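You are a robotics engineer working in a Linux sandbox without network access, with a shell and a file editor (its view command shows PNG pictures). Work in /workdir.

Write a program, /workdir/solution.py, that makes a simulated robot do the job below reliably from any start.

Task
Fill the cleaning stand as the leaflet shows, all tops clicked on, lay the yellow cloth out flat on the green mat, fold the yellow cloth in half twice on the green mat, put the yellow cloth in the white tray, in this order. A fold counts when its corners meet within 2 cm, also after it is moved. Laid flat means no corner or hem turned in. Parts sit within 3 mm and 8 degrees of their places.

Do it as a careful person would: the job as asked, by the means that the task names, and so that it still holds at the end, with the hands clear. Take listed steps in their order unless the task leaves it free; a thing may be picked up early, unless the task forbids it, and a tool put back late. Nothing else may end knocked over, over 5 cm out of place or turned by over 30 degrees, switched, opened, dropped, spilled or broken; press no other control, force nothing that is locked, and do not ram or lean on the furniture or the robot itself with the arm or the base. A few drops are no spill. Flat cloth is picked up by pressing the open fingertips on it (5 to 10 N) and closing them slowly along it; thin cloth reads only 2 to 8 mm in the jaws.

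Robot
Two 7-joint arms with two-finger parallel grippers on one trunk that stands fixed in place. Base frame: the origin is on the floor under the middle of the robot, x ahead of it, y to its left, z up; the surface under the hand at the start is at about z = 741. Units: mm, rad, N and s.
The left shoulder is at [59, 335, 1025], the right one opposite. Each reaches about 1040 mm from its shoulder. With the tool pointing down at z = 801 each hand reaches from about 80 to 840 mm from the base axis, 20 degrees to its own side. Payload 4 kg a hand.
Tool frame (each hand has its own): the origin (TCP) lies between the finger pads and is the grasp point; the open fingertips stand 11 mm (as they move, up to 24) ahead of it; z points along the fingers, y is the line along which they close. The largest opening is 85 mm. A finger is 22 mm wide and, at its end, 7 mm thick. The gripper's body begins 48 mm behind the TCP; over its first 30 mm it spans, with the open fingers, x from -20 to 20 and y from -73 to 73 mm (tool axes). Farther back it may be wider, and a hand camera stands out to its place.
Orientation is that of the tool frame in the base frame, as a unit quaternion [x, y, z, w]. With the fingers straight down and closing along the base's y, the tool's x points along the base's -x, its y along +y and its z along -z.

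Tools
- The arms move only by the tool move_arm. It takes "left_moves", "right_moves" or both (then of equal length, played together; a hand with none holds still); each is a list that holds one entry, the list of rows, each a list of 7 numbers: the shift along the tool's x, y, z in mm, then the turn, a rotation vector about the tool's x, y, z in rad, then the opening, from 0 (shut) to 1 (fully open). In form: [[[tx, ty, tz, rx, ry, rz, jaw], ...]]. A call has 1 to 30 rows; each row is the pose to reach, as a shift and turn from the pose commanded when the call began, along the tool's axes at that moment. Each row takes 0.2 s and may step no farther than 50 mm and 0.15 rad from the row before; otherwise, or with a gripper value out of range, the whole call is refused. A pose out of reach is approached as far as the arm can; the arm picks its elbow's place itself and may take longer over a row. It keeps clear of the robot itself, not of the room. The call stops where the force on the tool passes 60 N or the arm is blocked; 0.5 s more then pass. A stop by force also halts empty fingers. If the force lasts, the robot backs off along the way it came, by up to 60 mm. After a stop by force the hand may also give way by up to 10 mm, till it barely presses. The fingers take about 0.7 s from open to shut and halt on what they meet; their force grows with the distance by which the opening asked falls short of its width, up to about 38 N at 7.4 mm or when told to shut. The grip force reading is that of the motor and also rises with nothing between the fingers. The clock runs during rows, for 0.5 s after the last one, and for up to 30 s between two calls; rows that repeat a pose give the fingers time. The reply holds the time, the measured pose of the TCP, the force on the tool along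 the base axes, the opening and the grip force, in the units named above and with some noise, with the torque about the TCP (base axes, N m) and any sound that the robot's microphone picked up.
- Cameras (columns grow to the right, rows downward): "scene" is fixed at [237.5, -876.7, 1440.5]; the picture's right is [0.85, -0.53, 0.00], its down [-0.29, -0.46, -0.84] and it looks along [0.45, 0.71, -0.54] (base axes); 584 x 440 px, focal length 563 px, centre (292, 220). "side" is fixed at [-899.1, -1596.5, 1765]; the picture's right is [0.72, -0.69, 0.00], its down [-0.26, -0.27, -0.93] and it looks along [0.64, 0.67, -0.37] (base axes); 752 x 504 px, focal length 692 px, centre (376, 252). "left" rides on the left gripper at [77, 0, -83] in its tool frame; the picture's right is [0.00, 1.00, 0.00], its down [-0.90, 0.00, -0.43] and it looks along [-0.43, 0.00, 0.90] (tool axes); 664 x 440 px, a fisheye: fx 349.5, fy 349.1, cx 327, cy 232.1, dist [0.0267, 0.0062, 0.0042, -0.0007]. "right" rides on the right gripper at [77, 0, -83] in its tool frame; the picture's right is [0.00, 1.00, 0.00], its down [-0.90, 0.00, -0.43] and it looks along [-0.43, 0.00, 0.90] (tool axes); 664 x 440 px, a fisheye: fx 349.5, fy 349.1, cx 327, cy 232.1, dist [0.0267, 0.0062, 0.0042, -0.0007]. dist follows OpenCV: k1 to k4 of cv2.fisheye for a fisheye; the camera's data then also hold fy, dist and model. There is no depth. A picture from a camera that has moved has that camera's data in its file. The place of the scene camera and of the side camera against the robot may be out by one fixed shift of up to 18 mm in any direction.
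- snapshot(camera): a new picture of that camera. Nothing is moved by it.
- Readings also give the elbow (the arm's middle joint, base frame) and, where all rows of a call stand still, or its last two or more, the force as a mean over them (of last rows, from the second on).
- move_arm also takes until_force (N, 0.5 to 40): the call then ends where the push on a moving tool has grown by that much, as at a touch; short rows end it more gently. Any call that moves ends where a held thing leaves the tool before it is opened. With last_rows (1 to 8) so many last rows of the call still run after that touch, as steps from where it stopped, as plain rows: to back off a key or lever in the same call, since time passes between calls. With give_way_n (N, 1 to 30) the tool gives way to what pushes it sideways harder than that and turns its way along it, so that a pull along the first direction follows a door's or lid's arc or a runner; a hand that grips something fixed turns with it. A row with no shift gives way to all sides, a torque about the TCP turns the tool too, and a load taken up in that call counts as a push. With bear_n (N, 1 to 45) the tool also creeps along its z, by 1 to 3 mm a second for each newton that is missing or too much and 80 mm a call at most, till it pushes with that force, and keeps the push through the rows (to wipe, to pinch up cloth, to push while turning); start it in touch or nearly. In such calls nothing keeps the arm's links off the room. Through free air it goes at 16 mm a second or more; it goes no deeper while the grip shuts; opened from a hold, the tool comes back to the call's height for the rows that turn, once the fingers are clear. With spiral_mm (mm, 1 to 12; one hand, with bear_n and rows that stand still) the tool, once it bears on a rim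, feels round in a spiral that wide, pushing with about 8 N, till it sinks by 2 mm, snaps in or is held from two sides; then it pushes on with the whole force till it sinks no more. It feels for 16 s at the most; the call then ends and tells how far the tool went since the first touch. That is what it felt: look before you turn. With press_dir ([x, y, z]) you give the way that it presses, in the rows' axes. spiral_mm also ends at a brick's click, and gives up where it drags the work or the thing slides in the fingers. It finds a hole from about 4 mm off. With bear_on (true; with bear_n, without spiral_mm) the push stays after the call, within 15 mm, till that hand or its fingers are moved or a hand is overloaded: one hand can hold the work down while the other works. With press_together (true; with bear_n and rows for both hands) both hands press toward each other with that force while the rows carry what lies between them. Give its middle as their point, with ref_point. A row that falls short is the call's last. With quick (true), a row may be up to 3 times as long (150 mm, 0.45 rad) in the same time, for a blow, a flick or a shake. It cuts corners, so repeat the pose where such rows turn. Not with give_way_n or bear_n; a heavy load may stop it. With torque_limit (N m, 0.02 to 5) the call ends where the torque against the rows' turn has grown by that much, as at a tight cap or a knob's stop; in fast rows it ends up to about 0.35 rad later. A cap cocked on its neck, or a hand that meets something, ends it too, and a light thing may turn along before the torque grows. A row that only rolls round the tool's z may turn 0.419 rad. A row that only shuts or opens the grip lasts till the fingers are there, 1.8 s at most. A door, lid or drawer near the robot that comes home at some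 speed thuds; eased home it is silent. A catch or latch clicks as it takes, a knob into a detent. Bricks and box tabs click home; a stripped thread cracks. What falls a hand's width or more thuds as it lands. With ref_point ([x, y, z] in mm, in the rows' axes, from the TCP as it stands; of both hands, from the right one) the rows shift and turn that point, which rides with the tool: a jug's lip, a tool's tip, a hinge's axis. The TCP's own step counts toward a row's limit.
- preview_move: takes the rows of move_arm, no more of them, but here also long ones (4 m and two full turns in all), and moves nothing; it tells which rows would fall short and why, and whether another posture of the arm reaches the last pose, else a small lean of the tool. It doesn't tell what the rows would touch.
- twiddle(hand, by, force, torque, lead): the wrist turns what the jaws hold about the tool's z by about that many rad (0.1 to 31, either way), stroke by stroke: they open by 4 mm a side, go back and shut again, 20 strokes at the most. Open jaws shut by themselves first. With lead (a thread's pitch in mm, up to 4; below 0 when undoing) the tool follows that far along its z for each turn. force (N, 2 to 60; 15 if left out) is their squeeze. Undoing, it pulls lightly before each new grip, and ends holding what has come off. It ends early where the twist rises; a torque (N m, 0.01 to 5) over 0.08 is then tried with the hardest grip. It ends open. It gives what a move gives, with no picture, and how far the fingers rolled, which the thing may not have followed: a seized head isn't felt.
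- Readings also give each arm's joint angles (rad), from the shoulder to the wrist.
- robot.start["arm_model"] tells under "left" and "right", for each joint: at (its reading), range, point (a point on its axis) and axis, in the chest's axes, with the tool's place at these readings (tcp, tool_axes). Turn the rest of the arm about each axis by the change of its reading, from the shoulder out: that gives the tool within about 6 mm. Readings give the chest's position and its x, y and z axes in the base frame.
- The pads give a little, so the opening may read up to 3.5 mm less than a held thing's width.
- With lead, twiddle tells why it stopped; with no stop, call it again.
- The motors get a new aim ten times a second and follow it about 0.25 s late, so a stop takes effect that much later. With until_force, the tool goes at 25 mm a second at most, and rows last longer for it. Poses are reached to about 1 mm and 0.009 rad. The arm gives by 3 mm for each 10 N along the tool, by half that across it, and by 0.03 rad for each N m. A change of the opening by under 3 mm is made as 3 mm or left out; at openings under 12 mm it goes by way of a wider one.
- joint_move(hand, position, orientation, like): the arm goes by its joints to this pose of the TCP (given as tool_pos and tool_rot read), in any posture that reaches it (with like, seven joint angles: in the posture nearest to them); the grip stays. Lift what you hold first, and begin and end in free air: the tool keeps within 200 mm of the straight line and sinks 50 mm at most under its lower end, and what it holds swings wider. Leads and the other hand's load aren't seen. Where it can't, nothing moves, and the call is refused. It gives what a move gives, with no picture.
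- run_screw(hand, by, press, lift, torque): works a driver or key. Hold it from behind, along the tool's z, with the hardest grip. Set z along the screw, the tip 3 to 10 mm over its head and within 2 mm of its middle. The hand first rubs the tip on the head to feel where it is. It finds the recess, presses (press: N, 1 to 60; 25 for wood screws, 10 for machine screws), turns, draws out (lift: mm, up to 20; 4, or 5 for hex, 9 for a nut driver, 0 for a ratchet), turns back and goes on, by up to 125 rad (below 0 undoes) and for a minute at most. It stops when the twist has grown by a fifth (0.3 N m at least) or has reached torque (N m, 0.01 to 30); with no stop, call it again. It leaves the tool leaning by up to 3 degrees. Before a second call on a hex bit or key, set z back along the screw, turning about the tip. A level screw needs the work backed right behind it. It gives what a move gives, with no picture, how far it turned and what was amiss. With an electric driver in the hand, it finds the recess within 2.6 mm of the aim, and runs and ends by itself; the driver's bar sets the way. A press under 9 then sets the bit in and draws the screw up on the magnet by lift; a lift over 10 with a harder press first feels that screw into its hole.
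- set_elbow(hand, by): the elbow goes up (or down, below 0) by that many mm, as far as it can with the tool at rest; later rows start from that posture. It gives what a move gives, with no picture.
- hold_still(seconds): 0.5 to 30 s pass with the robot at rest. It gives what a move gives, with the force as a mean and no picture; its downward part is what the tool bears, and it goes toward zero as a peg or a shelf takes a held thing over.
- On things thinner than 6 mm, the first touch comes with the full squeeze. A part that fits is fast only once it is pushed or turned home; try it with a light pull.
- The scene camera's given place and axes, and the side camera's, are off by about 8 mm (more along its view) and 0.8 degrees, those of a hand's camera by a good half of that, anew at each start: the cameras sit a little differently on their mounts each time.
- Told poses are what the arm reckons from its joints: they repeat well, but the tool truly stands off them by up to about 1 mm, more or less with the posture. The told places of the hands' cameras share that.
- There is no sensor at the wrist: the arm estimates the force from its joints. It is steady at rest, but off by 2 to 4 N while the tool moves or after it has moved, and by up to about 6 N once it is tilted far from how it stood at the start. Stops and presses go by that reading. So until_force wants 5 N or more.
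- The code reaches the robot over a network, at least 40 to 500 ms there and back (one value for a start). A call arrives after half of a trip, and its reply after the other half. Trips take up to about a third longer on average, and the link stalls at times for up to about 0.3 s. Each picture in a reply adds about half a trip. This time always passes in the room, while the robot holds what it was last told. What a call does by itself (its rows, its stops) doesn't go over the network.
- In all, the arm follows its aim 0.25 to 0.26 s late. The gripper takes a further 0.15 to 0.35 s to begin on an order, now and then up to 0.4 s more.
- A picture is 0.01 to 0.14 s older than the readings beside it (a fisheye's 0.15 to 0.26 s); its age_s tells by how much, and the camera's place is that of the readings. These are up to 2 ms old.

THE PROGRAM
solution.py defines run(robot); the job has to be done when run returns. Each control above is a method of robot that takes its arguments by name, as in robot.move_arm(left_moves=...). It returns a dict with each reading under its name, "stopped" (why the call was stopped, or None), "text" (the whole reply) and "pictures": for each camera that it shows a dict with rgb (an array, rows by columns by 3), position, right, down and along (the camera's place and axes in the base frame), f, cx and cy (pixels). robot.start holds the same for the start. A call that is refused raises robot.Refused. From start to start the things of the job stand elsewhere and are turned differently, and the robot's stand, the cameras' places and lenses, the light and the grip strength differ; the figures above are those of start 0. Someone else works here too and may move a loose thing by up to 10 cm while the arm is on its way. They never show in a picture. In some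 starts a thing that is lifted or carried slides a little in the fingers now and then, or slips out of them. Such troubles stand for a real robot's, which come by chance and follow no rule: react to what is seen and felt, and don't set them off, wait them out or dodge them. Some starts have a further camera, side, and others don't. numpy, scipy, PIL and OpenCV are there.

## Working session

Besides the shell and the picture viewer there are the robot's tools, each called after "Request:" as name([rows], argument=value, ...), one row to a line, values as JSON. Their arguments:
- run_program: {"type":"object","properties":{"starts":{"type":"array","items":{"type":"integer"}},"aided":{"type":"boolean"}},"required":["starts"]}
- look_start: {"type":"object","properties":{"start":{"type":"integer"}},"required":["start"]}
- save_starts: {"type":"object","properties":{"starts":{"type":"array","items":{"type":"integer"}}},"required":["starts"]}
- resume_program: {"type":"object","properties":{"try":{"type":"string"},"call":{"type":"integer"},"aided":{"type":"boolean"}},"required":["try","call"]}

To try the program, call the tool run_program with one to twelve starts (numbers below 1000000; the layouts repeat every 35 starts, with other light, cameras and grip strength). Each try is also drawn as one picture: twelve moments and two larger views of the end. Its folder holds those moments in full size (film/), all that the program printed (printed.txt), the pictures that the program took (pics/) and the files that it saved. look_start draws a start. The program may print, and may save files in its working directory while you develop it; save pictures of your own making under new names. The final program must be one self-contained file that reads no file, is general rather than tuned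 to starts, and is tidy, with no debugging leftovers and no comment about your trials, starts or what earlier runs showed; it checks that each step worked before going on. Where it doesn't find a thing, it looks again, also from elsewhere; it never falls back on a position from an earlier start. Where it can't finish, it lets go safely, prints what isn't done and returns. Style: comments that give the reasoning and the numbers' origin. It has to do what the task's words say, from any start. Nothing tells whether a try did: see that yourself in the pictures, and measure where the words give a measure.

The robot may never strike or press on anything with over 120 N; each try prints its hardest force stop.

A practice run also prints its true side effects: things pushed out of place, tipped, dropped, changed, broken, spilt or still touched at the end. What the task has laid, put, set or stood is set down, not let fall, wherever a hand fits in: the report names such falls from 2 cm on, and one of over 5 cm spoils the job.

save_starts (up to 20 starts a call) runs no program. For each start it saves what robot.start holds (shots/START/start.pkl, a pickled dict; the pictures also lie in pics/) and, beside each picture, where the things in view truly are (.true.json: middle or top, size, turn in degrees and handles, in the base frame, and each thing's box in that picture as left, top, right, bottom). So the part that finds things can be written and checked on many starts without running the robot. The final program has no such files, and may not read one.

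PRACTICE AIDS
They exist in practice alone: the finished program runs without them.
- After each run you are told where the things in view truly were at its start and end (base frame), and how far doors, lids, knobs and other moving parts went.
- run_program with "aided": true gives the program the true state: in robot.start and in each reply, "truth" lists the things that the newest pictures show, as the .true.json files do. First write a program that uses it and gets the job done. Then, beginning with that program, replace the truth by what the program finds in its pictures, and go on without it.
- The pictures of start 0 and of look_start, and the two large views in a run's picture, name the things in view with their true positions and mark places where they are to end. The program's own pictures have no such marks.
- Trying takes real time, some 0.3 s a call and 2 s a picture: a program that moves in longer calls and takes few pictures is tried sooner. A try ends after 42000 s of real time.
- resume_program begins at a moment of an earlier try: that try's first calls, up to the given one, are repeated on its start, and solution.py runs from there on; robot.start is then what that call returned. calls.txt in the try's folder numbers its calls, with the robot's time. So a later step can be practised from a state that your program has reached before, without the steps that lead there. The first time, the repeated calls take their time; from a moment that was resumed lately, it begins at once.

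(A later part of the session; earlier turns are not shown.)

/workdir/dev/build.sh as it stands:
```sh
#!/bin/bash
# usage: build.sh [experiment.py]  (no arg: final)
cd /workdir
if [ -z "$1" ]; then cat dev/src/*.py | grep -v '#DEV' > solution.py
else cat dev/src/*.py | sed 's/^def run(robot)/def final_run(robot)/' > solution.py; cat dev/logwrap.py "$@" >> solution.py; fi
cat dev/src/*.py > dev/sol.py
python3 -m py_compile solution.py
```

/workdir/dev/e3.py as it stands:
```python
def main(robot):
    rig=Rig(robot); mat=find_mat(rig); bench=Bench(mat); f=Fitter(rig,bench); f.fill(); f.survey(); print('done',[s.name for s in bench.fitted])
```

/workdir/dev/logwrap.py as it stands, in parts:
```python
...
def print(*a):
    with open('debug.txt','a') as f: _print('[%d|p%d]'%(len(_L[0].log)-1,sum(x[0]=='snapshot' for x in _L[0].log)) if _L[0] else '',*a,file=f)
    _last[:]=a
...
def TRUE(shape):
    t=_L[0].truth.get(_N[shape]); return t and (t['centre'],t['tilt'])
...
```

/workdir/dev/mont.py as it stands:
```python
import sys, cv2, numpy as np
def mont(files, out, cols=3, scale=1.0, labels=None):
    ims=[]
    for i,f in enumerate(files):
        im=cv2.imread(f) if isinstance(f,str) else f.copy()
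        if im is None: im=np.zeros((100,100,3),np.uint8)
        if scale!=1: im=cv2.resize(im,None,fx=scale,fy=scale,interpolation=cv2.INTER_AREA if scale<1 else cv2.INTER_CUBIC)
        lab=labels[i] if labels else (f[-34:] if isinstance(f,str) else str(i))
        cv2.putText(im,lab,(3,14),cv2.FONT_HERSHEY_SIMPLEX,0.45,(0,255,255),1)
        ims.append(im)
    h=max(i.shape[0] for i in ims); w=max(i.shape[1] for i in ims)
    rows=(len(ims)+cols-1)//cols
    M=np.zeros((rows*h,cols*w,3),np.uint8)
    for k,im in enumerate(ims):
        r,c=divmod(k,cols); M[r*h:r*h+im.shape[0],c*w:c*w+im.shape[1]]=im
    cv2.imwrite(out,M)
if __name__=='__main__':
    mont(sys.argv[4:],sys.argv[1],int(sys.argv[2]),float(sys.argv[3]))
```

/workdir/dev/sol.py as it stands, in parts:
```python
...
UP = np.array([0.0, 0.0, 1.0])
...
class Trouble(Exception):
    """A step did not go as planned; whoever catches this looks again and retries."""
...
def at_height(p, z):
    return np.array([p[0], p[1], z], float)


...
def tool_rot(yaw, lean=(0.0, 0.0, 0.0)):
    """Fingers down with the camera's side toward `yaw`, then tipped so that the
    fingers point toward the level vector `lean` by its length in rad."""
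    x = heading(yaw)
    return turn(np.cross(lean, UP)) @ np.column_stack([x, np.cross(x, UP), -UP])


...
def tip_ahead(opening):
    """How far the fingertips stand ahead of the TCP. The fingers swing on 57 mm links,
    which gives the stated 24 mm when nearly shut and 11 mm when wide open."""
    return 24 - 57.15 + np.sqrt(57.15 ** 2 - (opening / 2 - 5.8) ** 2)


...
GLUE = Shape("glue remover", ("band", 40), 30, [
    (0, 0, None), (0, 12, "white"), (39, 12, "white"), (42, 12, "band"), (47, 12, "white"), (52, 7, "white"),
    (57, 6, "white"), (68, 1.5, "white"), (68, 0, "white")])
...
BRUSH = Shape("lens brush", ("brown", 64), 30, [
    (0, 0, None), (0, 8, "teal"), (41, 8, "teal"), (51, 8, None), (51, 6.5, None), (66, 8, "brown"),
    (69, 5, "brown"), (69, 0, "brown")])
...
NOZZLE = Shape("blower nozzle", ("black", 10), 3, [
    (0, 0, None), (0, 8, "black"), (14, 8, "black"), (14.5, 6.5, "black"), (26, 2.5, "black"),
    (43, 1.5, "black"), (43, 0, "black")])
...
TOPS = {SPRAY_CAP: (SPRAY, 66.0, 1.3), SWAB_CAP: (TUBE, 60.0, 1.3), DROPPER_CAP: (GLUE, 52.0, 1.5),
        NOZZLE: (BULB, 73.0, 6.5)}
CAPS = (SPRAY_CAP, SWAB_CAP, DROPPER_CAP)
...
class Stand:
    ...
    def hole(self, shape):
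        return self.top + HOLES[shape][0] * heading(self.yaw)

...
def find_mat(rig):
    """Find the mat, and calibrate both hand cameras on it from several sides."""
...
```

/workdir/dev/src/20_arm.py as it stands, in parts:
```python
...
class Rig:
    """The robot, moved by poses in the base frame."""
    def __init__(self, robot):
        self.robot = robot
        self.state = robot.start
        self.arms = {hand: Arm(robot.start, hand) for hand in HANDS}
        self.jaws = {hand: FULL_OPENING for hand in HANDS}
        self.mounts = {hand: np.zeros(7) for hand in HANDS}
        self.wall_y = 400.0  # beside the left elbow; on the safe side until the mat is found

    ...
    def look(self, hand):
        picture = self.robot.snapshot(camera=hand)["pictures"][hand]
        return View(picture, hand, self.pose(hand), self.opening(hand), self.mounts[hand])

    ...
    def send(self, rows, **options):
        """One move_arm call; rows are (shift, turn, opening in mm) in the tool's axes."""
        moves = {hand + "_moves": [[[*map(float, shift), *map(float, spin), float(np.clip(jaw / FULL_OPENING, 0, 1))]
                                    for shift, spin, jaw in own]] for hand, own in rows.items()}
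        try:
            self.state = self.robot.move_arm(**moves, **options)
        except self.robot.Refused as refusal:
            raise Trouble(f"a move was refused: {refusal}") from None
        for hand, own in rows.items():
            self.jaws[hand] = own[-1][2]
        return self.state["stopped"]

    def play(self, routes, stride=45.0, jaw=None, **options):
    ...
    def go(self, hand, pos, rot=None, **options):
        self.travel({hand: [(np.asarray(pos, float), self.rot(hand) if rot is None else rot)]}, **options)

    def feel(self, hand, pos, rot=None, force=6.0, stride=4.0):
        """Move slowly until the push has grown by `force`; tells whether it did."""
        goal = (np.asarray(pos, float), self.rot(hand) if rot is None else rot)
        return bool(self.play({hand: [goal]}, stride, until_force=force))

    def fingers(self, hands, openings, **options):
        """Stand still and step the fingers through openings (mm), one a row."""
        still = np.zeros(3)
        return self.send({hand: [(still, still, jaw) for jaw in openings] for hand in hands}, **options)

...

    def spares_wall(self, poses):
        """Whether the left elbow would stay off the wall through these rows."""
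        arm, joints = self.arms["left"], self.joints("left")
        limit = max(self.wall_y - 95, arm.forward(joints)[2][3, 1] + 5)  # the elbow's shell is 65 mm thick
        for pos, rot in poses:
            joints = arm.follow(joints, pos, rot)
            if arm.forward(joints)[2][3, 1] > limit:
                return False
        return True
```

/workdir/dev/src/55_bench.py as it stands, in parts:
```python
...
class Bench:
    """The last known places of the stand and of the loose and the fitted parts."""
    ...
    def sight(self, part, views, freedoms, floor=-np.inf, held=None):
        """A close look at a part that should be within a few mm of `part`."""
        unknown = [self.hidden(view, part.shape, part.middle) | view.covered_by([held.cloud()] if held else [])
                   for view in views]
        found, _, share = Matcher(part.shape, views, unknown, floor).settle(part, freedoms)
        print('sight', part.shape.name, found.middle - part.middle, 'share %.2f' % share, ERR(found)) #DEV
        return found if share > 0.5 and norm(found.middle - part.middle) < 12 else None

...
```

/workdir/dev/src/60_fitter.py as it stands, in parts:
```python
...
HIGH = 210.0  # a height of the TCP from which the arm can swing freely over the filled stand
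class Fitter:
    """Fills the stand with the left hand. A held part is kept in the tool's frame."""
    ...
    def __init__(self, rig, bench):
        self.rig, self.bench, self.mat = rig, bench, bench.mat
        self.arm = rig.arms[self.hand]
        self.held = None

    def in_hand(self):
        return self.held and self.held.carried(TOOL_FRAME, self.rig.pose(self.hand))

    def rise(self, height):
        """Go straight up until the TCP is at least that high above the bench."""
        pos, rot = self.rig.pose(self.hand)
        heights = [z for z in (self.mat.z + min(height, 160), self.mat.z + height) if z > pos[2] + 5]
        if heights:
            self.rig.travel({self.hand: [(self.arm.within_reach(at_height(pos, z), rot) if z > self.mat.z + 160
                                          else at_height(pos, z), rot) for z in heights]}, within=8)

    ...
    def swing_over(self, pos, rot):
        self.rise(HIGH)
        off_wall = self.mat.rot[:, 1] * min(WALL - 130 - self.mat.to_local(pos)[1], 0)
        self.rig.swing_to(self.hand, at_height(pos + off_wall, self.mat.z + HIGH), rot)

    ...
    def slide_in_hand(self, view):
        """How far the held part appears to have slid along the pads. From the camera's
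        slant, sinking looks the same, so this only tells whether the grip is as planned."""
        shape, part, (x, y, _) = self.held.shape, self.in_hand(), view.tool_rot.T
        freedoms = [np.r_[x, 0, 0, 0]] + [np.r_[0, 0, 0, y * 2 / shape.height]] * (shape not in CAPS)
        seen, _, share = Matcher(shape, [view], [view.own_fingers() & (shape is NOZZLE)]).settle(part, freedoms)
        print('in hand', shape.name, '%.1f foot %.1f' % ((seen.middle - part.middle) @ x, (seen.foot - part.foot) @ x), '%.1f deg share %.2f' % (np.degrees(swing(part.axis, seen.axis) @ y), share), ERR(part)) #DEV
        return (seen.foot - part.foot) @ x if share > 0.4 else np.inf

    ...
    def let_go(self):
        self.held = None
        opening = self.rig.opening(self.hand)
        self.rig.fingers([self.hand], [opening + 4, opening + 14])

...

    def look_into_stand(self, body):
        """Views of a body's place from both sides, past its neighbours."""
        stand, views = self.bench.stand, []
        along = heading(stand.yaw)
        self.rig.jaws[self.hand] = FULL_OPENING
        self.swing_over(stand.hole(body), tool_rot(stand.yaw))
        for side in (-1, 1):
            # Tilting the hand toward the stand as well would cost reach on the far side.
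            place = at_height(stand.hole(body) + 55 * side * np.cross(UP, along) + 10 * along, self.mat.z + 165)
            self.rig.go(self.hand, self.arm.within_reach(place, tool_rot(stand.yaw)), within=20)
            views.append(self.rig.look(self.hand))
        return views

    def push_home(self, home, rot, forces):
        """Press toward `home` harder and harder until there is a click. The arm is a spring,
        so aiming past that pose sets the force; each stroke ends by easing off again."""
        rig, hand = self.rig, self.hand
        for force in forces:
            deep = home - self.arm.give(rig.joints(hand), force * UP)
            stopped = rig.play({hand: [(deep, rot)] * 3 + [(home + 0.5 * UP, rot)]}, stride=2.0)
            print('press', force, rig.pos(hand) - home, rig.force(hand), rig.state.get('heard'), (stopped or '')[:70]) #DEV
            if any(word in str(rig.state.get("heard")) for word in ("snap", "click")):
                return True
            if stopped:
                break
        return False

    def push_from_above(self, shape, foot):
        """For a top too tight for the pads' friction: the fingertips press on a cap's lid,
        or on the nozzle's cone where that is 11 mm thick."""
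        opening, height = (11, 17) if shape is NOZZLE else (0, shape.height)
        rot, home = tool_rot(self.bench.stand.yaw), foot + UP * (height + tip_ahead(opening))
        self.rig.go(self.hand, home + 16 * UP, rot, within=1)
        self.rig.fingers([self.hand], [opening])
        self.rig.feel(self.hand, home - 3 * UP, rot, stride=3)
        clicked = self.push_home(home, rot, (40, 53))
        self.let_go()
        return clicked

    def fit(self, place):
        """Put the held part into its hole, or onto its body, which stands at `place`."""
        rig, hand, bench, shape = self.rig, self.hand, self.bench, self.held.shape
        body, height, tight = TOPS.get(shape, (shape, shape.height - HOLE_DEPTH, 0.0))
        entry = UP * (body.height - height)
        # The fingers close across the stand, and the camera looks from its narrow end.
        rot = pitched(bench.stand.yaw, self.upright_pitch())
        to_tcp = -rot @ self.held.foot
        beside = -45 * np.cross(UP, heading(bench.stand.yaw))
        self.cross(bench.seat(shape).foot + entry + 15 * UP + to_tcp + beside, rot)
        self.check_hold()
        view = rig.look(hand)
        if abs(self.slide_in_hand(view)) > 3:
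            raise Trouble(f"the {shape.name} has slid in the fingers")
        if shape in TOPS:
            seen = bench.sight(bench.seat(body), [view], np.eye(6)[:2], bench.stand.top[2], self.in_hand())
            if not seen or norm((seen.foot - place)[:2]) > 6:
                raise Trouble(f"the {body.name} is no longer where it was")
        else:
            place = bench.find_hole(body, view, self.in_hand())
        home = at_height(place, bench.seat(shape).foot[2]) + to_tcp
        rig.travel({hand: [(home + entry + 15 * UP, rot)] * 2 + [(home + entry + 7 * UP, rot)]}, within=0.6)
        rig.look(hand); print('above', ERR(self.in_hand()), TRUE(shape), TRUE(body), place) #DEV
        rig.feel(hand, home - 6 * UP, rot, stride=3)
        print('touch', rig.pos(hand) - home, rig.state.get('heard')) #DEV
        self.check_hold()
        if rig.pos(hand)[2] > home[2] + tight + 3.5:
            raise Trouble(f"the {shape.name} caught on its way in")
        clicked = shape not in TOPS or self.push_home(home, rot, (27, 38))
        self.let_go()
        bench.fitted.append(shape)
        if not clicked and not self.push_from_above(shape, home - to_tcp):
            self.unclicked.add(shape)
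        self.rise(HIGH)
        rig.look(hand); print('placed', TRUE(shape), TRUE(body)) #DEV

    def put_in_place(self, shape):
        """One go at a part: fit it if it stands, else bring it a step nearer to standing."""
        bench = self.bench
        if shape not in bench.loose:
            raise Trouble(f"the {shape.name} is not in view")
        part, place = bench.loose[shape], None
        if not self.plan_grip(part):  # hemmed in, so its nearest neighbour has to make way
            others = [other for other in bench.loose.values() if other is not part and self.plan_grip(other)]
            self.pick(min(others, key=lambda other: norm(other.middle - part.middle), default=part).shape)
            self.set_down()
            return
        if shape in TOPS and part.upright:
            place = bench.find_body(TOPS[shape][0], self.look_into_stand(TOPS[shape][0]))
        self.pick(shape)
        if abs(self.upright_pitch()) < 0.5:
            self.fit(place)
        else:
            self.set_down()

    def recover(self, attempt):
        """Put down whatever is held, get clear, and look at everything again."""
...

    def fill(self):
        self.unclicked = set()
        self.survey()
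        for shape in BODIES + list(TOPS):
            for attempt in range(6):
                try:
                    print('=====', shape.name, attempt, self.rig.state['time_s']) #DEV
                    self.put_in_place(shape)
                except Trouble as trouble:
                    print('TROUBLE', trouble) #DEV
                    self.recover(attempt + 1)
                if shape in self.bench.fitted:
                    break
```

```bash
cd /workdir && cat dev/src/50_stand.py dev/src/55_bench.py; cat dev/tr.sh dev/t_cal.py dev/pics.py dev/calls.py dev/truth.py
```

```text
# ---------------------------------------------------------------- the stand

# Each body's hole: distance from the stand's middle toward its narrow end, and radius.
HOLES = {SPRAY: (-77.5, 18.0), BULB: (-23.5, 15.0), GLUE: (24.0, 13.0), TUBE: (57.5, 11.0), BRUSH: (87.5, 9.0)}
STAND_LENGTH, STAND_WIDTH, STAND_HEIGHT, HOLE_DEPTH = 212.0, 56.0, 30.0, 22.0


class Stand:
    """The middle of the stand's top face, and the yaw from its wide to its narrow end."""

    def __init__(self, top, yaw):
        self.top, self.yaw = top, yaw

    def hole(self, shape):
        return self.top + HOLES[shape][0] * heading(self.yaw)

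    def cloud(self):
        block = np.mgrid[-0.5:0.5:28j, -0.5:0.5:8j, -1:0:3j].reshape(3, -1).T
        return self.top + block * [STAND_LENGTH, STAND_WIDTH, STAND_HEIGHT] @ turn(UP * self.yaw).T


def ring(radius, count):
    return radius * np.array([heading(2 * np.pi * k / count) for k in range(count)])


def shifted(image, offset):
    """The image whose every pixel shows what lay `offset` (columns, rows) away from it."""
    return cv2.warpAffine(image, np.float32([[1, 0, -offset[0]], [0, 1, -offset[1]]]), image.shape[::-1])


def search_stand(views, mat):
    """Find the row of five places that each show an empty hole or the body that belongs
    there. Returns the stand, to about 2 mm, and how well it fits (1 at best)."""
    pitch = 2.0
    grid = bench_grid(mat, pitch) + UP * STAND_HEIGHT
    fingers = [view.own_fingers() for view in views]
    light = seen_from_above(views, [np.log(view.value + 0.05) for view in views], fingers, grid)
    signs = {}
    for shape, (_, radius) in HOLES.items():
        # A hole is darker than the top face nearly all the way round.
        steps = [shifted(light, out * (radius + 3) / pitch) - shifted(light, out * (radius - 3) / pitch)
                 for out in ring(1, 12)]
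        marks = [np.maximum(paint_map(view, shape.mark_paint), 0) for view in views]
        paint = seen_from_above(views, marks, fingers, grid + UP * (shape.mark_height - HOLE_DEPTH))
        paint = cv2.GaussianBlur(paint, (0, 0), 0.8 * shape.radius / pitch)
        signs[shape] = np.maximum(np.tanh(np.sort(steps, axis=0)[2] / 0.3), 0.8 * paint / max(paint.max(), 0.03))
    best = (-1.0, None)
    for yaw in np.arange(-np.pi, np.pi, 0.02):
        total = sum(shifted(sign, HOLES[shape][0] * heading(yaw) / pitch) for shape, sign in signs.items())
        if total.max() > best[0]:
            best = (total.max(), Stand(grid.reshape(-1, 3)[np.argmax(total)], mat.yaw + yaw))
    return best[1], best[0] / len(HOLES)


def measure_hole(view, centre, radius, unknown):
    """The middle of an empty hole within 4 mm of `centre`, from its rim; None if not seen."""
    outward, light = ring(1, 48), np.log(view.value + 0.05)
    for search in (5.0, 2.5):
        offsets = np.arange(-search - 1, search + 1.1, 0.25)
        pixels = view.project(centre + outward[:, None] * (radius + offsets)[:, None])
        clear = (view.inside(pixels) & (sample(unknown.astype(np.float32), pixels) < 0.5)).all(axis=1)
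        shift, slope = peak_offsets(ndimage.gaussian_filter1d(sample(light, pixels), 2.0, axis=1, order=1), offsets)
        good = clear & (slope > 0.02)
        if good.sum() < 26:
            return None
        terms = np.column_stack([outward[good, :2], np.ones(good.sum())])
        fit = least_squares(lambda v: terms @ v - shift[good], np.zeros(3), loss="soft_l1", f_scale=0.3)
        centre = centre + [*fit.x[:2], 0]
    return centre if abs(fit.x[2] + 0.3) < 1.0 and np.sum(np.abs(fit.fun) < 0.7) >= 24 else None


# ---------------------------------------------------------------- what is where on the bench

TOOL_FRAME = (np.zeros(3), np.eye(3))


class Bench:
    """The last known places of the stand and of the loose and the fitted parts."""

    def __init__(self, mat):
        self.mat, self.stand = mat, None
        self.loose, self.fitted = {}, []

    def seat(self, shape):
        """The part where it belongs."""
        body, height = TOPS.get(shape, (shape, 0.0))
        return Part(shape, self.stand.hole(body) + UP * (height - HOLE_DEPTH))

    def parts(self, without=None):
        return [part for part in [*self.loose.values(), *map(self.seat, self.fitted)] if part.shape is not without]

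    def cloud(self, without=None):
        return np.vstack([self.stand.cloud()] + [part.cloud() for part in self.parts(without)])

    def hand_corners(self, pose, opening):
        boxes = np.vstack([HAND_BOXES, finger_boxes(opening)])
        return self.mat.to_local(pose[0] + box_corners(boxes) @ pose[1].T)

    def wall_gap(self, pose, opening):
        return WALL - self.hand_corners(pose, opening)[..., 1].max()

    def clearance(self, pose, opening, cloud, held=None):
        """How near the hand, and what it holds, come to the things, the wall and the leaflet."""
        pos, rot = pose
        boxes = np.vstack([HAND_BOXES, finger_boxes(opening)])
        corners = self.hand_corners(pose, opening)
        room = min(WALL - corners[..., 1].max(), corners[:len(HAND_BOXES), :, 2].min(),
                   LEAFLET - (corners[..., 0] - 0.2 * corners[..., 2]).max())  # the leaflet leans back
        if held:
            boxes = np.vstack([boxes, [[held.cloud().min(0), held.cloud().max(0)]]])
        return min(room, gap_to_boxes((cloud[np.linalg.norm(cloud - pos, axis=1) < 220] - pos) @ rot, boxes))

    def hidden(self, view, shape, place=None):
        """Pixels that say nothing about a part: the fingers, parts of its own colour,
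        and whatever stands in front of its place."""
        reach = np.inf if place is None else norm((place - view.pos)[:2])
        clouds = [other.cloud() for other in self.parts(shape)
                  if shape is NOZZLE or other.shape.mark_paint in shape.paints
                  or norm((other.middle - view.pos)[:2]) < reach + 3]
        if shape is NOZZLE:  # the stand's holes and flanks are dark too
            clouds.append(self.stand.cloud())
        return view.own_fingers() | view.covered_by(clouds)

    def search(self, shapes, views):
        """Look for these loose parts in turn; returns the weight of all the matches."""
        for shape in shapes:
            self.loose.pop(shape, None)
        total = 0.0
        for shape in shapes:
            part, weight = search_part(shape, views, [self.hidden(view, shape) for view in views], self.mat)
            if part:
                self.loose[shape], total = part, total + weight
        return total

    def survey(self, views):
        self.stand, quality = search_stand(views, self.mat)
        print('stand', quality, ERR(self.stand)) #DEV
        if quality < 0.45:
            raise Trouble("the cleaning stand is not in view")
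        self.loose = {}
        # A body and its cap have one colour and could pass for each other, so both orders are tried.
        for group in ([BULB], [SPRAY, SPRAY_CAP], [TUBE, SWAB_CAP], [BRUSH], [DROPPER_CAP], [GLUE], [NOZZLE]):
            orders = itertools.permutations([shape for shape in group if shape not in self.fitted])
            readings = [(self.search(order, views), dict(self.loose)) for order in orders]
            self.loose = max(readings, key=lambda reading: reading[0])[1]
        print('SURVEY', [(s.name, ERR(p)) for s, p in self.loose.items() if BAD(p)], [s.name for s in BODIES + list(TOPS) if s not in self.loose and s not in self.fitted]) #DEV

    def sight(self, part, views, freedoms, floor=-np.inf, held=None):
        """A close look at a part that should be within a few mm of `part`."""
        unknown = [self.hidden(view, part.shape, part.middle) | view.covered_by([held.cloud()] if held else [])
                   for view in views]
        found, _, share = Matcher(part.shape, views, unknown, floor).settle(part, freedoms)
        print('sight', part.shape.name, found.middle - part.middle, 'share %.2f' % share, ERR(found)) #DEV
        return found if share > 0.5 and norm(found.middle - part.middle) < 12 else None

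    def align_stand(self, places):
        """Update the stand from where some of its holes, or the bodies in them, were seen."""
        def nudged(by):
            return Stand(self.stand.top + [by[0], by[1], 0], self.stand.yaw + by[2] / 100)

        def misfit(by):
            return np.concatenate([(nudged(by).hole(shape) - place)[:2] for shape, place in places.items()] + [0.1 * by])

        self.stand = nudged(least_squares(misfit, np.zeros(3), loss="soft_l1", f_scale=0.5).x)
        print('align', misfit(np.zeros(3))[:-3], ERR(self.stand)) #DEV

    def find_hole(self, body, view, held):
        blocked = view.own_fingers() | view.covered_by([part.cloud() for part in self.parts() + [held]])
        places = {shape: centre for shape, (_, radius) in HOLES.items() if shape not in self.fitted
                  and (centre := measure_hole(view, self.stand.hole(shape), radius, blocked)) is not None}
        if body not in places:
            raise Trouble("the stand is no longer where it was")
        self.align_stand(places)
        return places[body]

    def find_body(self, body, views):
        """Where a fitted body stands: it has 1 mm of play in its hole."""
        seen = {shape: self.sight(self.seat(shape), views, np.eye(6)[:2], self.stand.top[2])
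                for shape in BODIES if shape in self.fitted}
        if not seen[body]:
            raise Trouble(f"the {body.name} is no longer where it was")
        self.align_stand({shape: part.foot for shape, part in seen.items() if part})
        return seen[body].foot

    def free_spot(self, near):
        """A clear place on the mat to set a part down and take it anew."""
        cloud = self.cloud()[:, :2]
        spots = self.mat.to_base([[x, y, 0] for x in range(-140, -30, 25) for y in range(-60, 150, 25)])
        return max(spots, key=lambda spot: min(np.linalg.norm(cloud - spot[:2], axis=1).min(), 130)
                   - 0.1 * norm(spot - near))

#!/bin/bash
# tr.sh RUN [pattern] [width]
for d in /workdir/runs/$(printf %03d $1)_start*; do echo "## ${d##*_start}"; grep "${2:-TROUBLE\|SURVEY\|Error}" $d/debug.txt | grep -v "SURVEY \[\] \[\]\|SURVEY \[('dropper cap', 'ERR [^']*90/90')\] \[\]" | cut -c1-${3:-150} | awk '{k=$0; sub(/^[^ ]* /,"",k); k=substr(k,1,34); if(c[k]++<2) print}'; done
import sys,time; sys.path.insert(0,'/workdir/dev')
from pics import *; from sol import *; from truth import truth
import sol
np.set_printoptions(precision=2,suppress=True,linewidth=200)
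class Run:
    def __init__(s,tag,mo=None):
        s.tag=tag; s.f=files(tag); s.L=log(tag); s.st=[]; s.tr=[]; s.call=[]; last=s.L[0][2]; T={}
        for k,(n,kw,r) in enumerate(s.L):
            if 'time_s' in r: last=r
            t=r.get('truth') or []
            for x in (t['things'] if isinstance(t,dict) else t): T[x['name']]=x
            if n=='snapshot': s.st.append(last); s.tr.append(dict(T)); s.call.append(k)
        s.mo=mo or {h:np.zeros(7) for h in HANDS}
    def view(s,i):
        p,h=pic(s.f[i]); r=s.st[i]
        return View(p,h,(np.array(r[h+'_tool_pos']),Rotation.from_quat(r[h+'_tool_rot']).as_matrix()),r[h+'_opening'],s.mo[h])
    def cal(s,sel=range(12),verbose=False):
        V=[s.view(i) for i in sel]; t=time.time(); s.mat,s.mo=calibrate(V,rough_mat(V,741)); mat,mo=s.mat,s.mo
        if verbose: print(s.tag,mat.centre,'%.2f %.2f'%(np.degrees(mat.yaw),mat.half*2),*[np.r_[mo[h][:3],np.degrees(mo[h][3:6]),100*mo[h][6]] for h in HANDS],'med %.2f'%np.median(abs(calibrate.fit.fun)),'%.1fs'%(time.time()-t))
        return s
NAMES=dict(zip(['screen spray bottle','dust blower bulb','glue remover bottle','swab tube','lens brush','spray cap','blower nozzle','dropper cap','swab cap'],[SPRAY,BULB,GLUE,TUBE,BRUSH,SPRAY_CAP,NOZZLE,DROPPER_CAP,SWAB_CAP]))
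sol.ERR=lambda p:''; sol.TRUE=lambda p:''
def load(tag):
    import pickle; m,mo=pickle.load(open(rundir(tag)+'/cal.pkl','rb')); R=Run(tag,mo); R.mat=Mat(*m); return R
sol.BAD=lambda p:False
import sys,glob; sys.path.insert(0,'/workdir/dev')
from mont import *
def rundir(tag):
    a,b=(str(tag).split(':')+['*'])[:2]
    return sorted(glob.glob('/workdir/runs/%03d_start%s'%(int(a),b))+glob.glob('/workdir/runs/%03d_start%s_*'%(int(a),b)))[0]
def files(tag):
    return [x for x in sorted(glob.glob(rundir(tag)+'/pics/*.png'),key=lambda x:int(x.split('/')[-1].split('_')[0])) if '/000_' not in x]
def pic(f):
    import json
    p=json.load(open(f[:-4]+'.json')); p['rgb']=cv2.imread(f)[:,:,::-1].copy(); return p,f[:-4].split('_')[-1]
def log(tag):
    import pickle; return pickle.load(open(rundir(tag)+'/log.pkl','rb'))
if __name__=='__main__':
    f=files(sys.argv[1]); idx=list(range(len(f)))
    sel=eval(sys.argv[2]) if len(sys.argv)>2 else idx
    sel=[i for i in sel if i<len(f)]
    cols=int(sys.argv[3]) if len(sys.argv)>3 else 4; sc=float(sys.argv[4]) if len(sys.argv)>4 else 0.6
    mont([f[i] for i in sel],'/workdir/view/a.png',cols,sc,['%d %s'%(i,f[i].split('/')[-1][:-4]) for i in sel]); print(len(f))
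import sys; sys.path.insert(0,'/workdir/dev')
from pics import *
np.set_printoptions(precision=2,suppress=True,linewidth=220)
def show(tag,a,b,h='left'):
    L=log(tag)
    for k in range(a,min(b+1,len(L))):
        n,kw,r=L[k]
        if n=='snapshot': continue
        arg=np.round(kw[h+'_moves'][0][-1],2).tolist() if h+'_moves' in kw else np.round(kw.get('like',0),2).tolist()
        print(tag,k,n[:5],arg,r.get(h+'_tool_pos'),'F',r.get(h+'_contact_force'),'o',r.get(h+'_opening'),r.get(h+'_joint angles') if '-j' in sys.argv else '',(r.get('stopped') or r.get('refused') or '')[:75],r.get('heard') or '')
if __name__=='__main__':
    for t in sys.argv[1:]:
        if t[0]!='-': tag,a,b=t.split(','); show(tag,int(a),int(b),'right' if '-r' in sys.argv else 'left')
import json,glob,pickle
def truth(s):
    T={}
    for f in sorted(glob.glob(f'/workdir/shots/{s}/pics/*.true.json')):
        for t in json.load(open(f))['things']:
            T[t['name']]=t
    return T
def start(s): return pickle.load(open(f'/workdir/shots/{s}/start.pkl','rb'))
```

```bash
cd /workdir && python3 - <<'E'
p='dev/src/20_arm.py'; s=open(p).read()
s=s.replace("def spares_wall(self, poses):","def spares_wall(self, poses, margin=0.0):").replace("limit = max(self.wall_y - 95, ","limit = max(self.wall_y - 95 - margin, ")
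open(p,'w').write(s)
E
dev/build.sh dev/e3.py && python3 -m pyflakes solution.py 2>&1 | head; nproc; free -g | head -2
```

```text
python3.13: No module named pyflakes
2
               total        used        free      shared  buff/cache   available
Mem:               3           0           3           0           0           3
```

Request:
run_program(starts=[9], aided=true)

```text
start 9: the program ran to its end; ended at 998 s after 387 calls; force stops 0; side effects: cl spray cap is still touched; picture: runs/011_start9/film.png
truly, at the start (base frame, mm): screen spray bottle middle [533.0, 370.0, 784.0], turned 117.0 degrees; dust blower bulb middle [562.0, 461.0, 780.0], turned 165.0 degrees; glue remover bottle middle [540.0, 229.0, 773.0], turned 165.0 degrees; swab tube middle [591.0, 222.0, 776.0], turned -89.0 degrees; lens brush middle [476.0, 279.0, 774.0], turned -113.0 degrees; spray cap middle [591.0, 352.0, 752.0], turned -99.0 degrees; blower nozzle middle [464.0, 436.0, 747.0], turned -171.0 degrees; dropper cap middle [566.0, 522.0, 748.0], turned -71.0 degrees; swab cap middle [548.0, 280.0, 748.0], turned -37.0 degrees; yellow cloth middle [530.0, -365.0, 758.0], its own corners [[615.0, -366.0, 747.0], [562.0, -432.0, 740.0], [451.0, -357.0, 740.0], [530.0, -256.0, 743.0]], 29% lying open; green mat top [620.0, 6.0, 742.0], turned -89.0 degrees; tray top [860.0, -318.0, 743.0], turned -85.0 degrees; cleaning stand middle [683.0, 337.0, 754.0], turned -89.0 degrees
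truly, at the end (base frame, mm): screen spray bottle middle [681.0, 413.0, 792.0], turned 116.0 degrees; dust blower bulb middle [682.0, 359.0, 788.0], turned 173.0 degrees; glue remover bottle middle [527.0, 92.0, 775.0], turned -34.0 degrees; swab tube middle [683.0, 277.0, 784.0], turned -89.0 degrees; lens brush middle [685.0, 247.0, 782.0], turned -120.0 degrees; spray cap middle [591.0, 352.0, 753.0], turned -99.0 degrees; blower nozzle middle [464.0, 436.0, 747.0], turned -171.0 degrees; swab cap middle [548.0, 280.0, 748.0], turned -37.0 degrees; yellow cloth middle [530.0, -365.0, 758.0], its own corners [[615.0, -366.0, 747.0], [562.0, -432.0, 740.0], [451.0, -357.0, 740.0], [530.0, -256.0, 743.0]], 29% lying open; green mat top [620.0, 6.0, 742.0], turned -89.0 degrees; tray top [860.0, -318.0, 743.0], turned -85.0 degrees; cleaning stand middle [683.0, 336.0, 754.0], turned -89.0 degrees; leaflet middle [946.0, 287.0, 872.0], turned -86.0 degrees; teal mailer left inner wall middle [568.0, -607.0, 741.0], turned to 0.0 degrees (shut 90.0, open 0.0); teal mailer left wall top middle [569.0, -645.0, 741.0], turned to 0.0 degrees (shut 90.0, open 0.0); teal mailer left front ear middle [470.0, -693.0, 741.0], turned to -0.0 degrees (shut 90.0, open 0.0)
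truly, parts that move: teal mailer left inner wall turns from 90 (shut) to 0 (open) degrees: 0 at the start, 0 to 0 on the way, 0 at the end; teal mailer left wall top turns from 90 (shut) to 0 (open) degrees: 0 at the start, 0 to 0 on the way, 0 at the end; teal mailer left front ear turns from 90 (shut) to 0 (open) degrees: -0 at the start, -0 to -0 on the way, -0 at the end; teal mailer left outer wall turns from 90 (shut) to 0 (open) degrees: 0 at the start, 0 to 0 on the way, 0 at the end

  File "solution.py", line 1355, in put_in_place
    self.fit(place)
    ~~~~~~~~^^^^^^^
  File "solution.py", line 1313, in fit
    self.cross(bench.seat(shape).foot + entry + 15 * UP + to_tcp + beside, rot)
               ~~~~~~~~~~^^^^^^^
  File "solution.py", line 954, in seat
    body, height = TOPS.get(shape, (shape, 0.0))
    ^^^^^^^^^^^^
ValueError: too many values to unpack (expected 2)

real 779 s; Traceback (most recent call last):
  File "solution.py", line 1447, in run
    try: main(L)
         ~~~~^^^
  File "solution.py", line 1467, in main
    rig=Rig(robot); mat=find_mat(rig); bench=Bench
```

```bash
cd /workdir && sed -i 's/body, height = TOPS.get(shape, (shape, 0.0))/body, height = TOPS.get(shape, (shape, 0.0))[:2]/' dev/src/55_bench.py && grep -v "search\|^ " runs/011_start9/debug.txt | cut -c1-190 | head -90
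```

```text
[54|p14] mat [617.84   5.11 741.69] 1.1884251706525117 398.2319870531774 [-3.37 -1.36 -2.02 -0.21  0.23 -0.52 -0.01] [ 2.01  0.51  1.69 -0.1  -0.37 -0.12 -0.21] 0.2071934794595569
[54|p14] true mat {'name': 'green mat', 'top': [620.0, 6.0, 742.0], 'size': [392.0, 392.0], 'yaw': -89.0}
[67|p18] stand 0.9915058 ERR [-2.  -1.6  0.7] yaw -0.4
[67|p18] SURVEY [('dropper cap', 'ERR [-0.6 -1.4  0.2] tilt 90/90')] []
[67|p18] ===== spray bottle 0 155.1
[67|p18] grip plan [-1.55  0.    0.   16.63  7.  ]
[67|p18] grip plan [-1.55  0.    0.   16.63  7.  ]
[71|p19] sight spray bottle [0.25 0.   0.  ] share 0.85 ERR [-0.6 -0.6 -0.3] tilt 0/0
[74|p19] closed 32.5
[76|p20] in hand spray bottle -0.9 foot -1.3 -0.6 deg share 0.93 ERR [-0.  -0.6 -0.3] tilt 0/1
[76|p20] align [-0.05  0.81  0.11 -0.08 -0.06 -0.52] ERR [-1.4 -0.6  0.7] yaw -0.2
[78|p21] above ERR [-0.2 -0.2 -0.5] tilt 0/0 ([681.0, 413.0, 821.0], 0) ([681.0, 413.0, 821.0], 0) [680.57 413.06 769.69]
[79|p21] touch [ 0.43  0.64 -0.1 ] None
[82|p22] placed ([681.0, 414.0, 792.0], 0) ([681.0, 414.0, 792.0], 0)
[82|p22] ===== blower bulb 0 208.8
[82|p22] grip plan [-1.55  0.    0.   39.64  7.  ]
[82|p22] grip plan [-1.55  0.    0.   39.64  7.  ]
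[86|p23] sight blower bulb [-7.6 28.4  0. ] share 0.01 ERR [-29.2  81.8   0.2] tilt 0/0
[86|p23] TROUBLE the blower bulb is no longer where it was
[105|p29] stand 0.9494804 ERR [-2.  -1.6  0.7] yaw 0.7
[105|p29] SURVEY [('dropper cap', 'ERR [-0.4 -1.3  0.2] tilt 90/90')] []
[105|p29] ===== blower bulb 1 251.9
[105|p29] grip plan [-1.55  0.    0.   18.99  7.  ]
[105|p29] grip plan [-1.55  0.    0.   18.99  7.  ]
[109|p30] sight blower bulb [0.   0.15 0.  ] share 0.95 ERR [-0.2 -0.9  0.2] tilt 0/0
[112|p30] closed 44.0
[114|p31] in hand blower bulb 0.4 foot 0.2 -0.4 deg share 0.97 ERR [-0.3 -0.   0.5] tilt 0/0
[114|p31] align [-0.11  0.35  0.12  0.17  0.08 -0.1  -0.09 -0.47] ERR [-1.5 -1.4  0.7] yaw -0.1
[117|p32] above ERR [0.1 0.1 0.3] tilt 0/0 ([681.0, 359.0, 817.0], 0) ([681.0, 359.0, 817.0], 0) [681.28 358.78 769.69]
[118|p32] touch [ 0.21 -0.35  0.3 ] None
[121|p33] placed ([682.0, 359.0, 788.0], 0) ([682.0, 359.0, 788.0], 0)
[121|p33] ===== glue remover 0 311.1
[121|p33] grip plan [-0.95  0.    0.   13.68  7.  ]
[121|p33] grip plan [-0.95  0.    0.   13.68  7.  ]
[125|p34] sight glue remover [-0.75  0.4   0.  ] share 1.28 ERR [-0.9  0.2  0.7] tilt 0/0
[128|p34] closed 24.0
[130|p35] in hand glue remover 5.0 foot 18.3 23.2 deg share 1.46 ERR [ 0.2 -0.3 -0.1] tilt 0/0
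[130|p35] TROUBLE the glue remover has slid in the fingers
[133|p35] set down at [-0.35  0.16  0.1 ]
[153|p41] stand 0.91291875 ERR [-2.  -2.6  0.7] yaw 0.7
[153|p41] SURVEY [('dropper cap', 'ERR [-0.4 -1.2  0.2] tilt 90/90')] []
[153|p41] ===== glue remover 1 375.9
[153|p41] grip plan [ -1.55   0.     0.   101.66   7.  ]
[153|p41] grip plan [ -1.55   0.     0.   101.66   7.  ]
[157|p42] sight glue remover [0.   2.15 0.  ] share 1.43 ERR [-1.5  0.5  0.7] tilt 0/0
[160|p42] closed 23.6
[162|p43] in hand glue remover 4.6 foot 17.1 21.7 deg share 1.47 ERR [-0.1  0.2 -0.2] tilt 0/0
[162|p43] TROUBLE the glue remover has slid in the fingers
[165|p43] set down at [ 0.26 -0.22  0.2 ]
[185|p49] stand 0.91321546 ERR [-2.  -2.6  0.7] yaw 0.7
[185|p49] SURVEY [('dropper cap', 'ERR [-0.4 -1.5  0.2] tilt 90/90')] []
[185|p49] ===== glue remover 2 465.1
[185|p49] grip plan [ -1.55   0.     0.   101.66   7.  ]
[185|p49] grip plan [ -1.55   0.     0.   101.66   7.  ]
[189|p50] sight glue remover [0.6 1.6 0. ] share 1.45 ERR [-1.1  0.3  0.7] tilt 0/0
[192|p50] closed 24.0
[194|p51] in hand glue remover 4.2 foot 16.3 20.9 deg share 1.46 ERR [ 0.  -0.   0.2] tilt 0/1
[194|p51] TROUBLE the glue remover has slid in the fingers
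[197|p51] set down at [-0.8   0.45  0.1 ]
[217|p57] stand 0.91242373 ERR [-2.  -2.6  0.7] yaw 0.7
[217|p57] SURVEY [('dropper cap', 'ERR [-0.3 -1.3  0.2] tilt 90/90')] []
[217|p57] ===== glue remover 3 553.6
[217|p57] grip plan [ -1.55   0.     0.   101.66   7.  ]
[217|p57] grip plan [ -1.55   0.     0.   101.66   7.  ]
[221|p58] sight glue remover [0.6  2.45 0.  ] share 1.44 ERR [-1.2  0.6  0.7] tilt 0/0
[224|p58] closed 24.0
[226|p59] in hand glue remover 2.9 foot 11.2 14.2 deg share 1.50 ERR [ 0.   0.2 -0.3] tilt 0/1
[226|p59] TROUBLE the glue remover has slid in the fingers
[229|p59] set down at [0.01 0.17 0.  ]
[249|p65] stand 0.913291 ERR [-2.  -2.6  0.7] yaw 0.7
[249|p65] SURVEY [('dropper cap', 'ERR [-0.4 -1.3  0.2] tilt 90/90')] []
[249|p65] ===== glue remover 4 640.6
[249|p65] grip plan [ -1.55   0.     0.   101.66   7.  ]
[249|p65] grip plan [ -1.55   0.     0.   101.66   7.  ]
[253|p66] sight glue remover [0.6  1.85 0.  ] share 1.41 ERR [-0.1  0.6  0.7] tilt 0/0
[256|p66] closed 24.0
[258|p67] in hand glue remover 3.6 foot 14.0 17.9 deg share 1.56 ERR [-0.1 -0.   0.6] tilt 0/0
[258|p67] TROUBLE the glue remover has slid in the fingers
[261|p67] set down at [0.16 0.39 0.2 ]
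[281|p73] stand 0.91276586 ERR [-2.  -2.6  0.7] yaw 0.7
[281|p73] SURVEY [('dropper cap', 'ERR [-0.3 -1.2  0.2] tilt 90/90')] []
[281|p73] ===== glue remover 5 730.3
[281|p73] grip plan [ -1.55   0.     0.   101.66   7.  ]
[281|p73] grip plan [ -1.55   0.     0.   101.66   7.  ]
[285|p74] sight glue remover [1.  1.6 0. ] share 1.44 ERR [-0.7  0.5  0.7] tilt 0/0
[288|p74] closed 23.6
[290|p75] in hand glue remover 3.0 foot 12.9 16.9 deg share 1.50 ERR [-0.8  0.2 -0.4] tilt 0/1
[290|p75] TROUBLE the glue remover has slid in the fingers
[293|p75] set down at [ 0.98 -0.7   0.1 ]
[313|p81] stand 0.9127368 ERR [-2.  -2.6  0.7] yaw 0.7
```

```bash
cd /workdir && grep -v "search\|^ " runs/011_start9/debug.txt | cut -c1-170 | tail -32; python3 dev/pics.py 11:9 "[20,31,35,83,87,92]" 3 0.7
```

```text
[330|p85] ===== lens brush 0 871.5
[330|p85] grip plan [-1.55  0.    0.   37.73  7.  ]
[330|p85] grip plan [-1.55  0.    0.   37.73  7.  ]
[334|p86] sight lens brush [ 0.   -0.25  0.  ] share 0.84 ERR [-0.4 -1.2  0.2] tilt 0/0
[337|p86] closed 16.0
[338|p86] TROUBLE stopped in row 4 (left hand): the held thing left the tool; the commanded pose is now the measured one
[358|p92] stand 0.841838 ERR [-4.  -2.7  0.7] yaw 0.7
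[358|p92] SURVEY [('dropper cap', 'ERR [-0.4 -1.3  0.2] tilt 90/90')] []
[358|p92] ===== lens brush 1 924.5
[358|p92] grip plan [-1.55  0.    0.   37.5   7.  ]
[358|p92] grip plan [-1.55  0.    0.   37.5   7.  ]
[362|p93] sight lens brush [-0.15 -0.25  0.  ] share 0.84 ERR [-0.4 -1.   0.2] tilt 0/0
[365|p93] closed 15.6
[367|p94] in hand lens brush 0.3 foot -1.1 -2.2 deg share 0.93 ERR [-0.5 -1.1 -0. ] tilt 0/0
[367|p94] align [-0.01  0.  ] ERR [-2.8 -2.8  0.7] yaw 1.3
[369|p95] above ERR [-0.3 -0.9  0.5] tilt 0/0 ([684.0, 247.0, 811.0], 0) ([684.0, 247.0, 811.0], 0) [683.77 245.8  769.69]
[370|p95] touch [0.63 0.45 0.1 ] None
[373|p96] placed ([685.0, 247.0, 782.0], 0) ([685.0, 247.0, 782.0], 0)
[373|p96] ===== spray cap 0 970.7
[373|p96] grip plan [-0.75  0.    0.   17.64  7.  ]
[379|p98] sight spray bottle [4.   1.85 0.  ] share 0.87 ERR [ 0.1 -0.5 -0.3] tilt 0/0
[379|p98] sight blower bulb [2.4  1.55 0.  ] share 0.95 ERR [-0.3 -0.7  0.2] tilt 0/0
[379|p98] sight swab tube [0.45 0.4  0.  ] share 0.73 ERR [ 0.  -0.8  0.7] tilt 0/0
[379|p98] sight lens brush [0. 0. 0.] share 0.00 ERR [-1.2 -1.2  0.2] tilt 0/0
[379|p98] align [-0.09 -0.41  0.11 -0.15 -0.04  0.95] ERR [-0.9 -1.4  0.7] yaw -0.2
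[379|p98] grip plan [-2.15  0.    0.   14.36  7.  ]
[384|p99] sight spray cap [0.6 0.  0. ] share 0.91 ERR [-0.  -0.3  0.7] tilt 0/0
[384|p99] mouth 1.0262474 0.8814968653295991 ERR [-0.  -0.3  0.7] tilt 0/0 False
[387|p99] closed 24.5
[387|p99] Traceback (most recent call last):
ValueError: too many values to unpack (expected 2)

99
```

View /workdir/view/a.png

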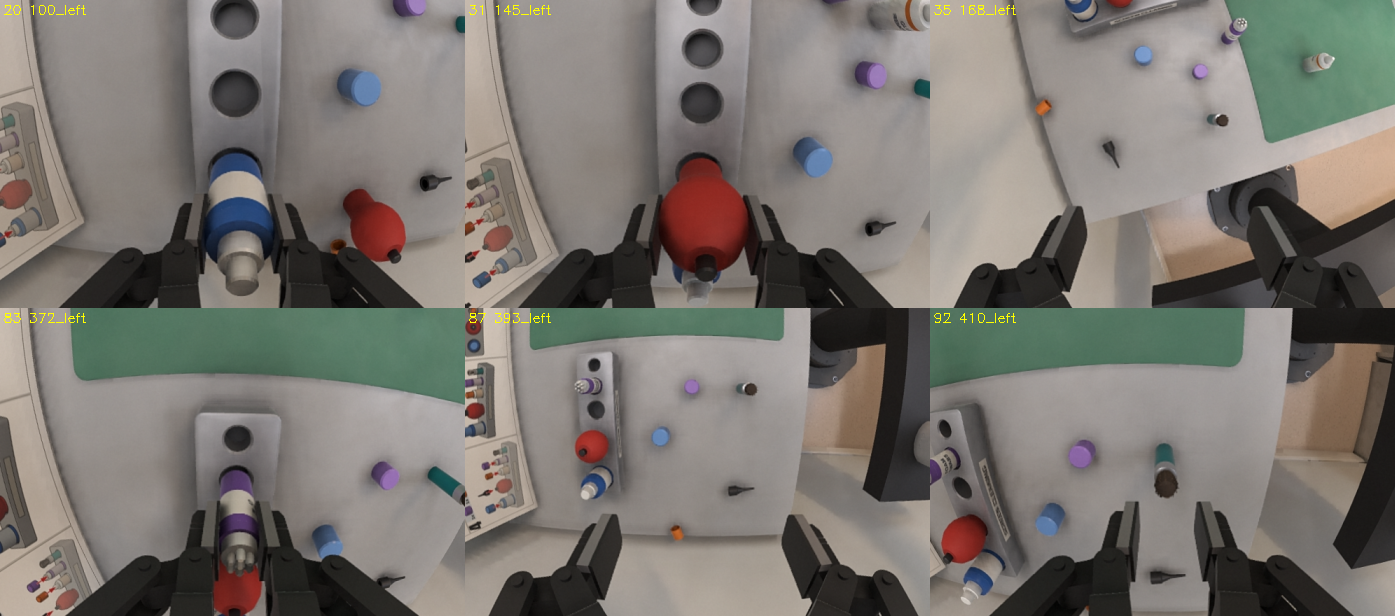

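```bash
cd /workdir && python3 - <<'E'
p='dev/src/20_arm.py'; s=open(p).read()
s=s.replace("""        self.wall_y = 400.0""","""        self.clicks = 0
        self.wall_y = 400.0""")
s=s.replace("""            self.jaws[hand] = own[-1][2]
""","""            self.jaws[hand] = own[-1][2]
        self.clicks += any(word in str(self.state.get("heard")) for word in ("snap", "click"))
""")
open(p,'w').write(s)

p='dev/src/60_fitter.py'; s=open(p).read()
s=s.replace("""        freedoms = [np.r_[x, 0, 0, 0]] + [np.r_[0, 0, 0, y * 2 / shape.height]] * (shape not in CAPS)
""","""        freedoms = [np.r_[x, 0, 0, 0]]
        if shape not in (*CAPS, GLUE):  # these show too short a stretch of paint to tell a tilt
            freedoms.append(np.r_[0, 0, 0, y * 2 / shape.height])
""")
s=s.replace("""            # Tilting the hand toward the stand as well would cost reach on the far side.
""","")
s=s.replace("""        rig, hand = self.rig, self.hand
        for force in forces:
            deep""","""        rig, hand, clicks = self.rig, self.hand, self.rig.clicks
        for force in forces:
            deep""")
s=s.replace("""            if any(word in str(rig.state.get("heard")) for word in ("snap", "click")):
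                return True
            if stopped:
                break
        return False
""","""            if stopped or rig.clicks > clicks:
                break
""")
a=s.index("    def push_from_above"); b=s.index("    def fit(self")
s=s[:a]+'''    def push_from_above(self, shape, foot):
        """For a top too tight for the pads' friction: the fingertips press on a cap's lid,
        or on the nozzle's cone where that is 11 mm thick. Tells whether the top is home."""
        rig, hand, clicks = self.rig, self.hand, self.rig.clicks
        opening, height = (11, 17) if shape is NOZZLE else (0, shape.height)
        rot, home = tool_rot(self.bench.stand.yaw), foot + UP * (height + tip_ahead(opening))
        rig.go(hand, home + 16 * UP, rot, within=1)
        rig.fingers([hand], [opening])
        rig.feel(hand, home - 3 * UP, rot, stride=3)
        self.push_home(home, rot, (40, 53))
        self.let_go()
        self.rise(HIGH)
        return rig.clicks > clicks

'''+s[b:]
s=s.replace("""        rig.feel(hand, home - 6 * UP, rot, stride=3)
        print('touch'""","""        clicks = rig.clicks
        rig.feel(hand, home - 6 * UP, rot, stride=3)
        print('touch'""")
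a=s.index("        clicked = shape not in TOPS"); b=s.index("    def put_in_place")
s=s[:a]+'''        if shape in TOPS and rig.clicks == clicks:
            self.push_home(home, rot, (27, 38))
        self.let_go()
        bench.placed.add(shape)
        bench.fitted.add(shape)
        if shape in TOPS and rig.clicks == clicks:
            self.unclicked.add(shape)
            if self.push_from_above(shape, home - to_tcp):
                self.unclicked.remove(shape)
        self.rise(HIGH)
        self.confirm(shape, [rig.look(hand)])
        print('placed', TRUE(shape), TRUE(body)) #DEV

    def confirm(self, shape, views):
        """See that a part is in its place, with a closer look if these views don't show it."""
        bench = self.bench
        part = bench.seen_seated(shape, views) or bench.seen_seated(shape, self.look_into_stand(shape))
        if not part:
            bench.fitted.remove(shape)
            self.unclicked.discard(shape)
            raise Trouble(f"the {shape.name} is not in its place")
        return part

    def inspect(self):
        """A last look at the whole stand; a top in its place vouches for the body under it."""
        views = self.look_into_stand(GLUE)
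        for shape in (BRUSH, *TOPS):
            part = self.confirm(shape, views)
            if shape in self.unclicked:
                self.rig.jaws[self.hand] = 2 * shape.radius
                self.swing_over(part.foot, tool_rot(self.bench.stand.yaw))
                if not self.push_from_above(shape, part.foot):
                    raise Trouble(f"the {shape.name} has not clicked on")
                self.unclicked.remove(shape)
        self.rise(HIGH)

'''+s[b:]
s=s.replace('''    def look_into_stand(self, body):
        """Views of a body's place from both sides, past its neighbours."""
        stand, views = self.bench.stand, []''','''    def look_into_stand(self, shape):
        """Views of a part's place from both sides, past its neighbours."""
        stand, seat, views = self.bench.stand, self.bench.seat(shape).foot, []''')
s=s.replace("self.swing_over(stand.hole(body), tool_rot(stand.yaw))","self.swing_over(seat, tool_rot(stand.yaw))").replace("at_height(stand.hole(body) + 55","at_height(seat + 55")
s=s.replace("self.look_into_stand(TOPS[shape][0])","self.look_into_stand(shape)")
s=s.replace("        self.held = None\n\n    def in_hand","        self.held, self.unclicked = None, set()\n\n    def in_hand")
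a=s.index("    def fill(self)")
s=s[:a]+'''    def fill(self):
        setbacks, lost = [], True
        # Nine parts of up to three grips each, and some to spare for slips.
        for _ in range(45):
            try:
                if lost:
                    self.recover(len(setbacks))
                    lost = False
                if not (missing := self.bench.missing()):
                    return self.inspect()
                print('=====', missing[0].name, len(setbacks), self.rig.state['time_s']) #DEV
                self.put_in_place(missing[0])
            except Trouble as trouble:
                print('TROUBLE', trouble) #DEV
                setbacks, lost = setbacks + [str(trouble)], True
                if setbacks.count(str(trouble)) > 5:
                    raise
        raise Trouble("the stand takes too many tries")

'''
open(p,'w').write(s)

p='dev/src/55_bench.py'; s=open(p).read()
s=s.replace("""        self.loose, self.fitted = {}, []
""","""        self.loose, self.fitted = {}, set()
        self.placed = set()  # let go of in the stand, whether or not it stayed there

    def missing(self):
        return [shape for shape in (*BODIES, *TOPS) if shape not in self.fitted]
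""")
s=s.replace("""        self.loose = {}
        # A body""","""        self.loose = {}
        self.fitted |= {shape for shape in self.placed - self.fitted if self.seen_seated(shape, views)}
        # A body""")
s=s.replace("""    def align_stand(self""","""    def seen_seated(self, shape, views, held=None):
        return self.sight(self.seat(shape), views, np.eye(6)[:2], self.stand.top[2], held)

    def align_stand(self""")
s=s.replace("""        seen = {shape: self.sight(self.seat(shape), views, np.eye(6)[:2], self.stand.top[2])
                for shape in BODIES if shape in self.fitted}""","""        seen = {shape: self.seen_seated(shape, views) for shape in BODIES if shape in self.fitted}""")
open(p,'w').write(s)
p='dev/src/60_fitter.py'; s=open(p).read()
s=s.replace("bench.sight(bench.seat(body), [view], np.eye(6)[:2], bench.stand.top[2], self.in_hand())","bench.seen_seated(body, [view], self.in_hand())")
open(p,'w').write(s)
E
cat > dev/e3.py <<'E'

def main(robot):
    rig=Rig(robot); mat=find_mat(rig); bench=Bench(mat); f=Fitter(rig,bench); f.fill(); print('done',len(bench.fitted),rig.clicks)
E
dev/build.sh dev/e3.py
```

```text
(no output)
```

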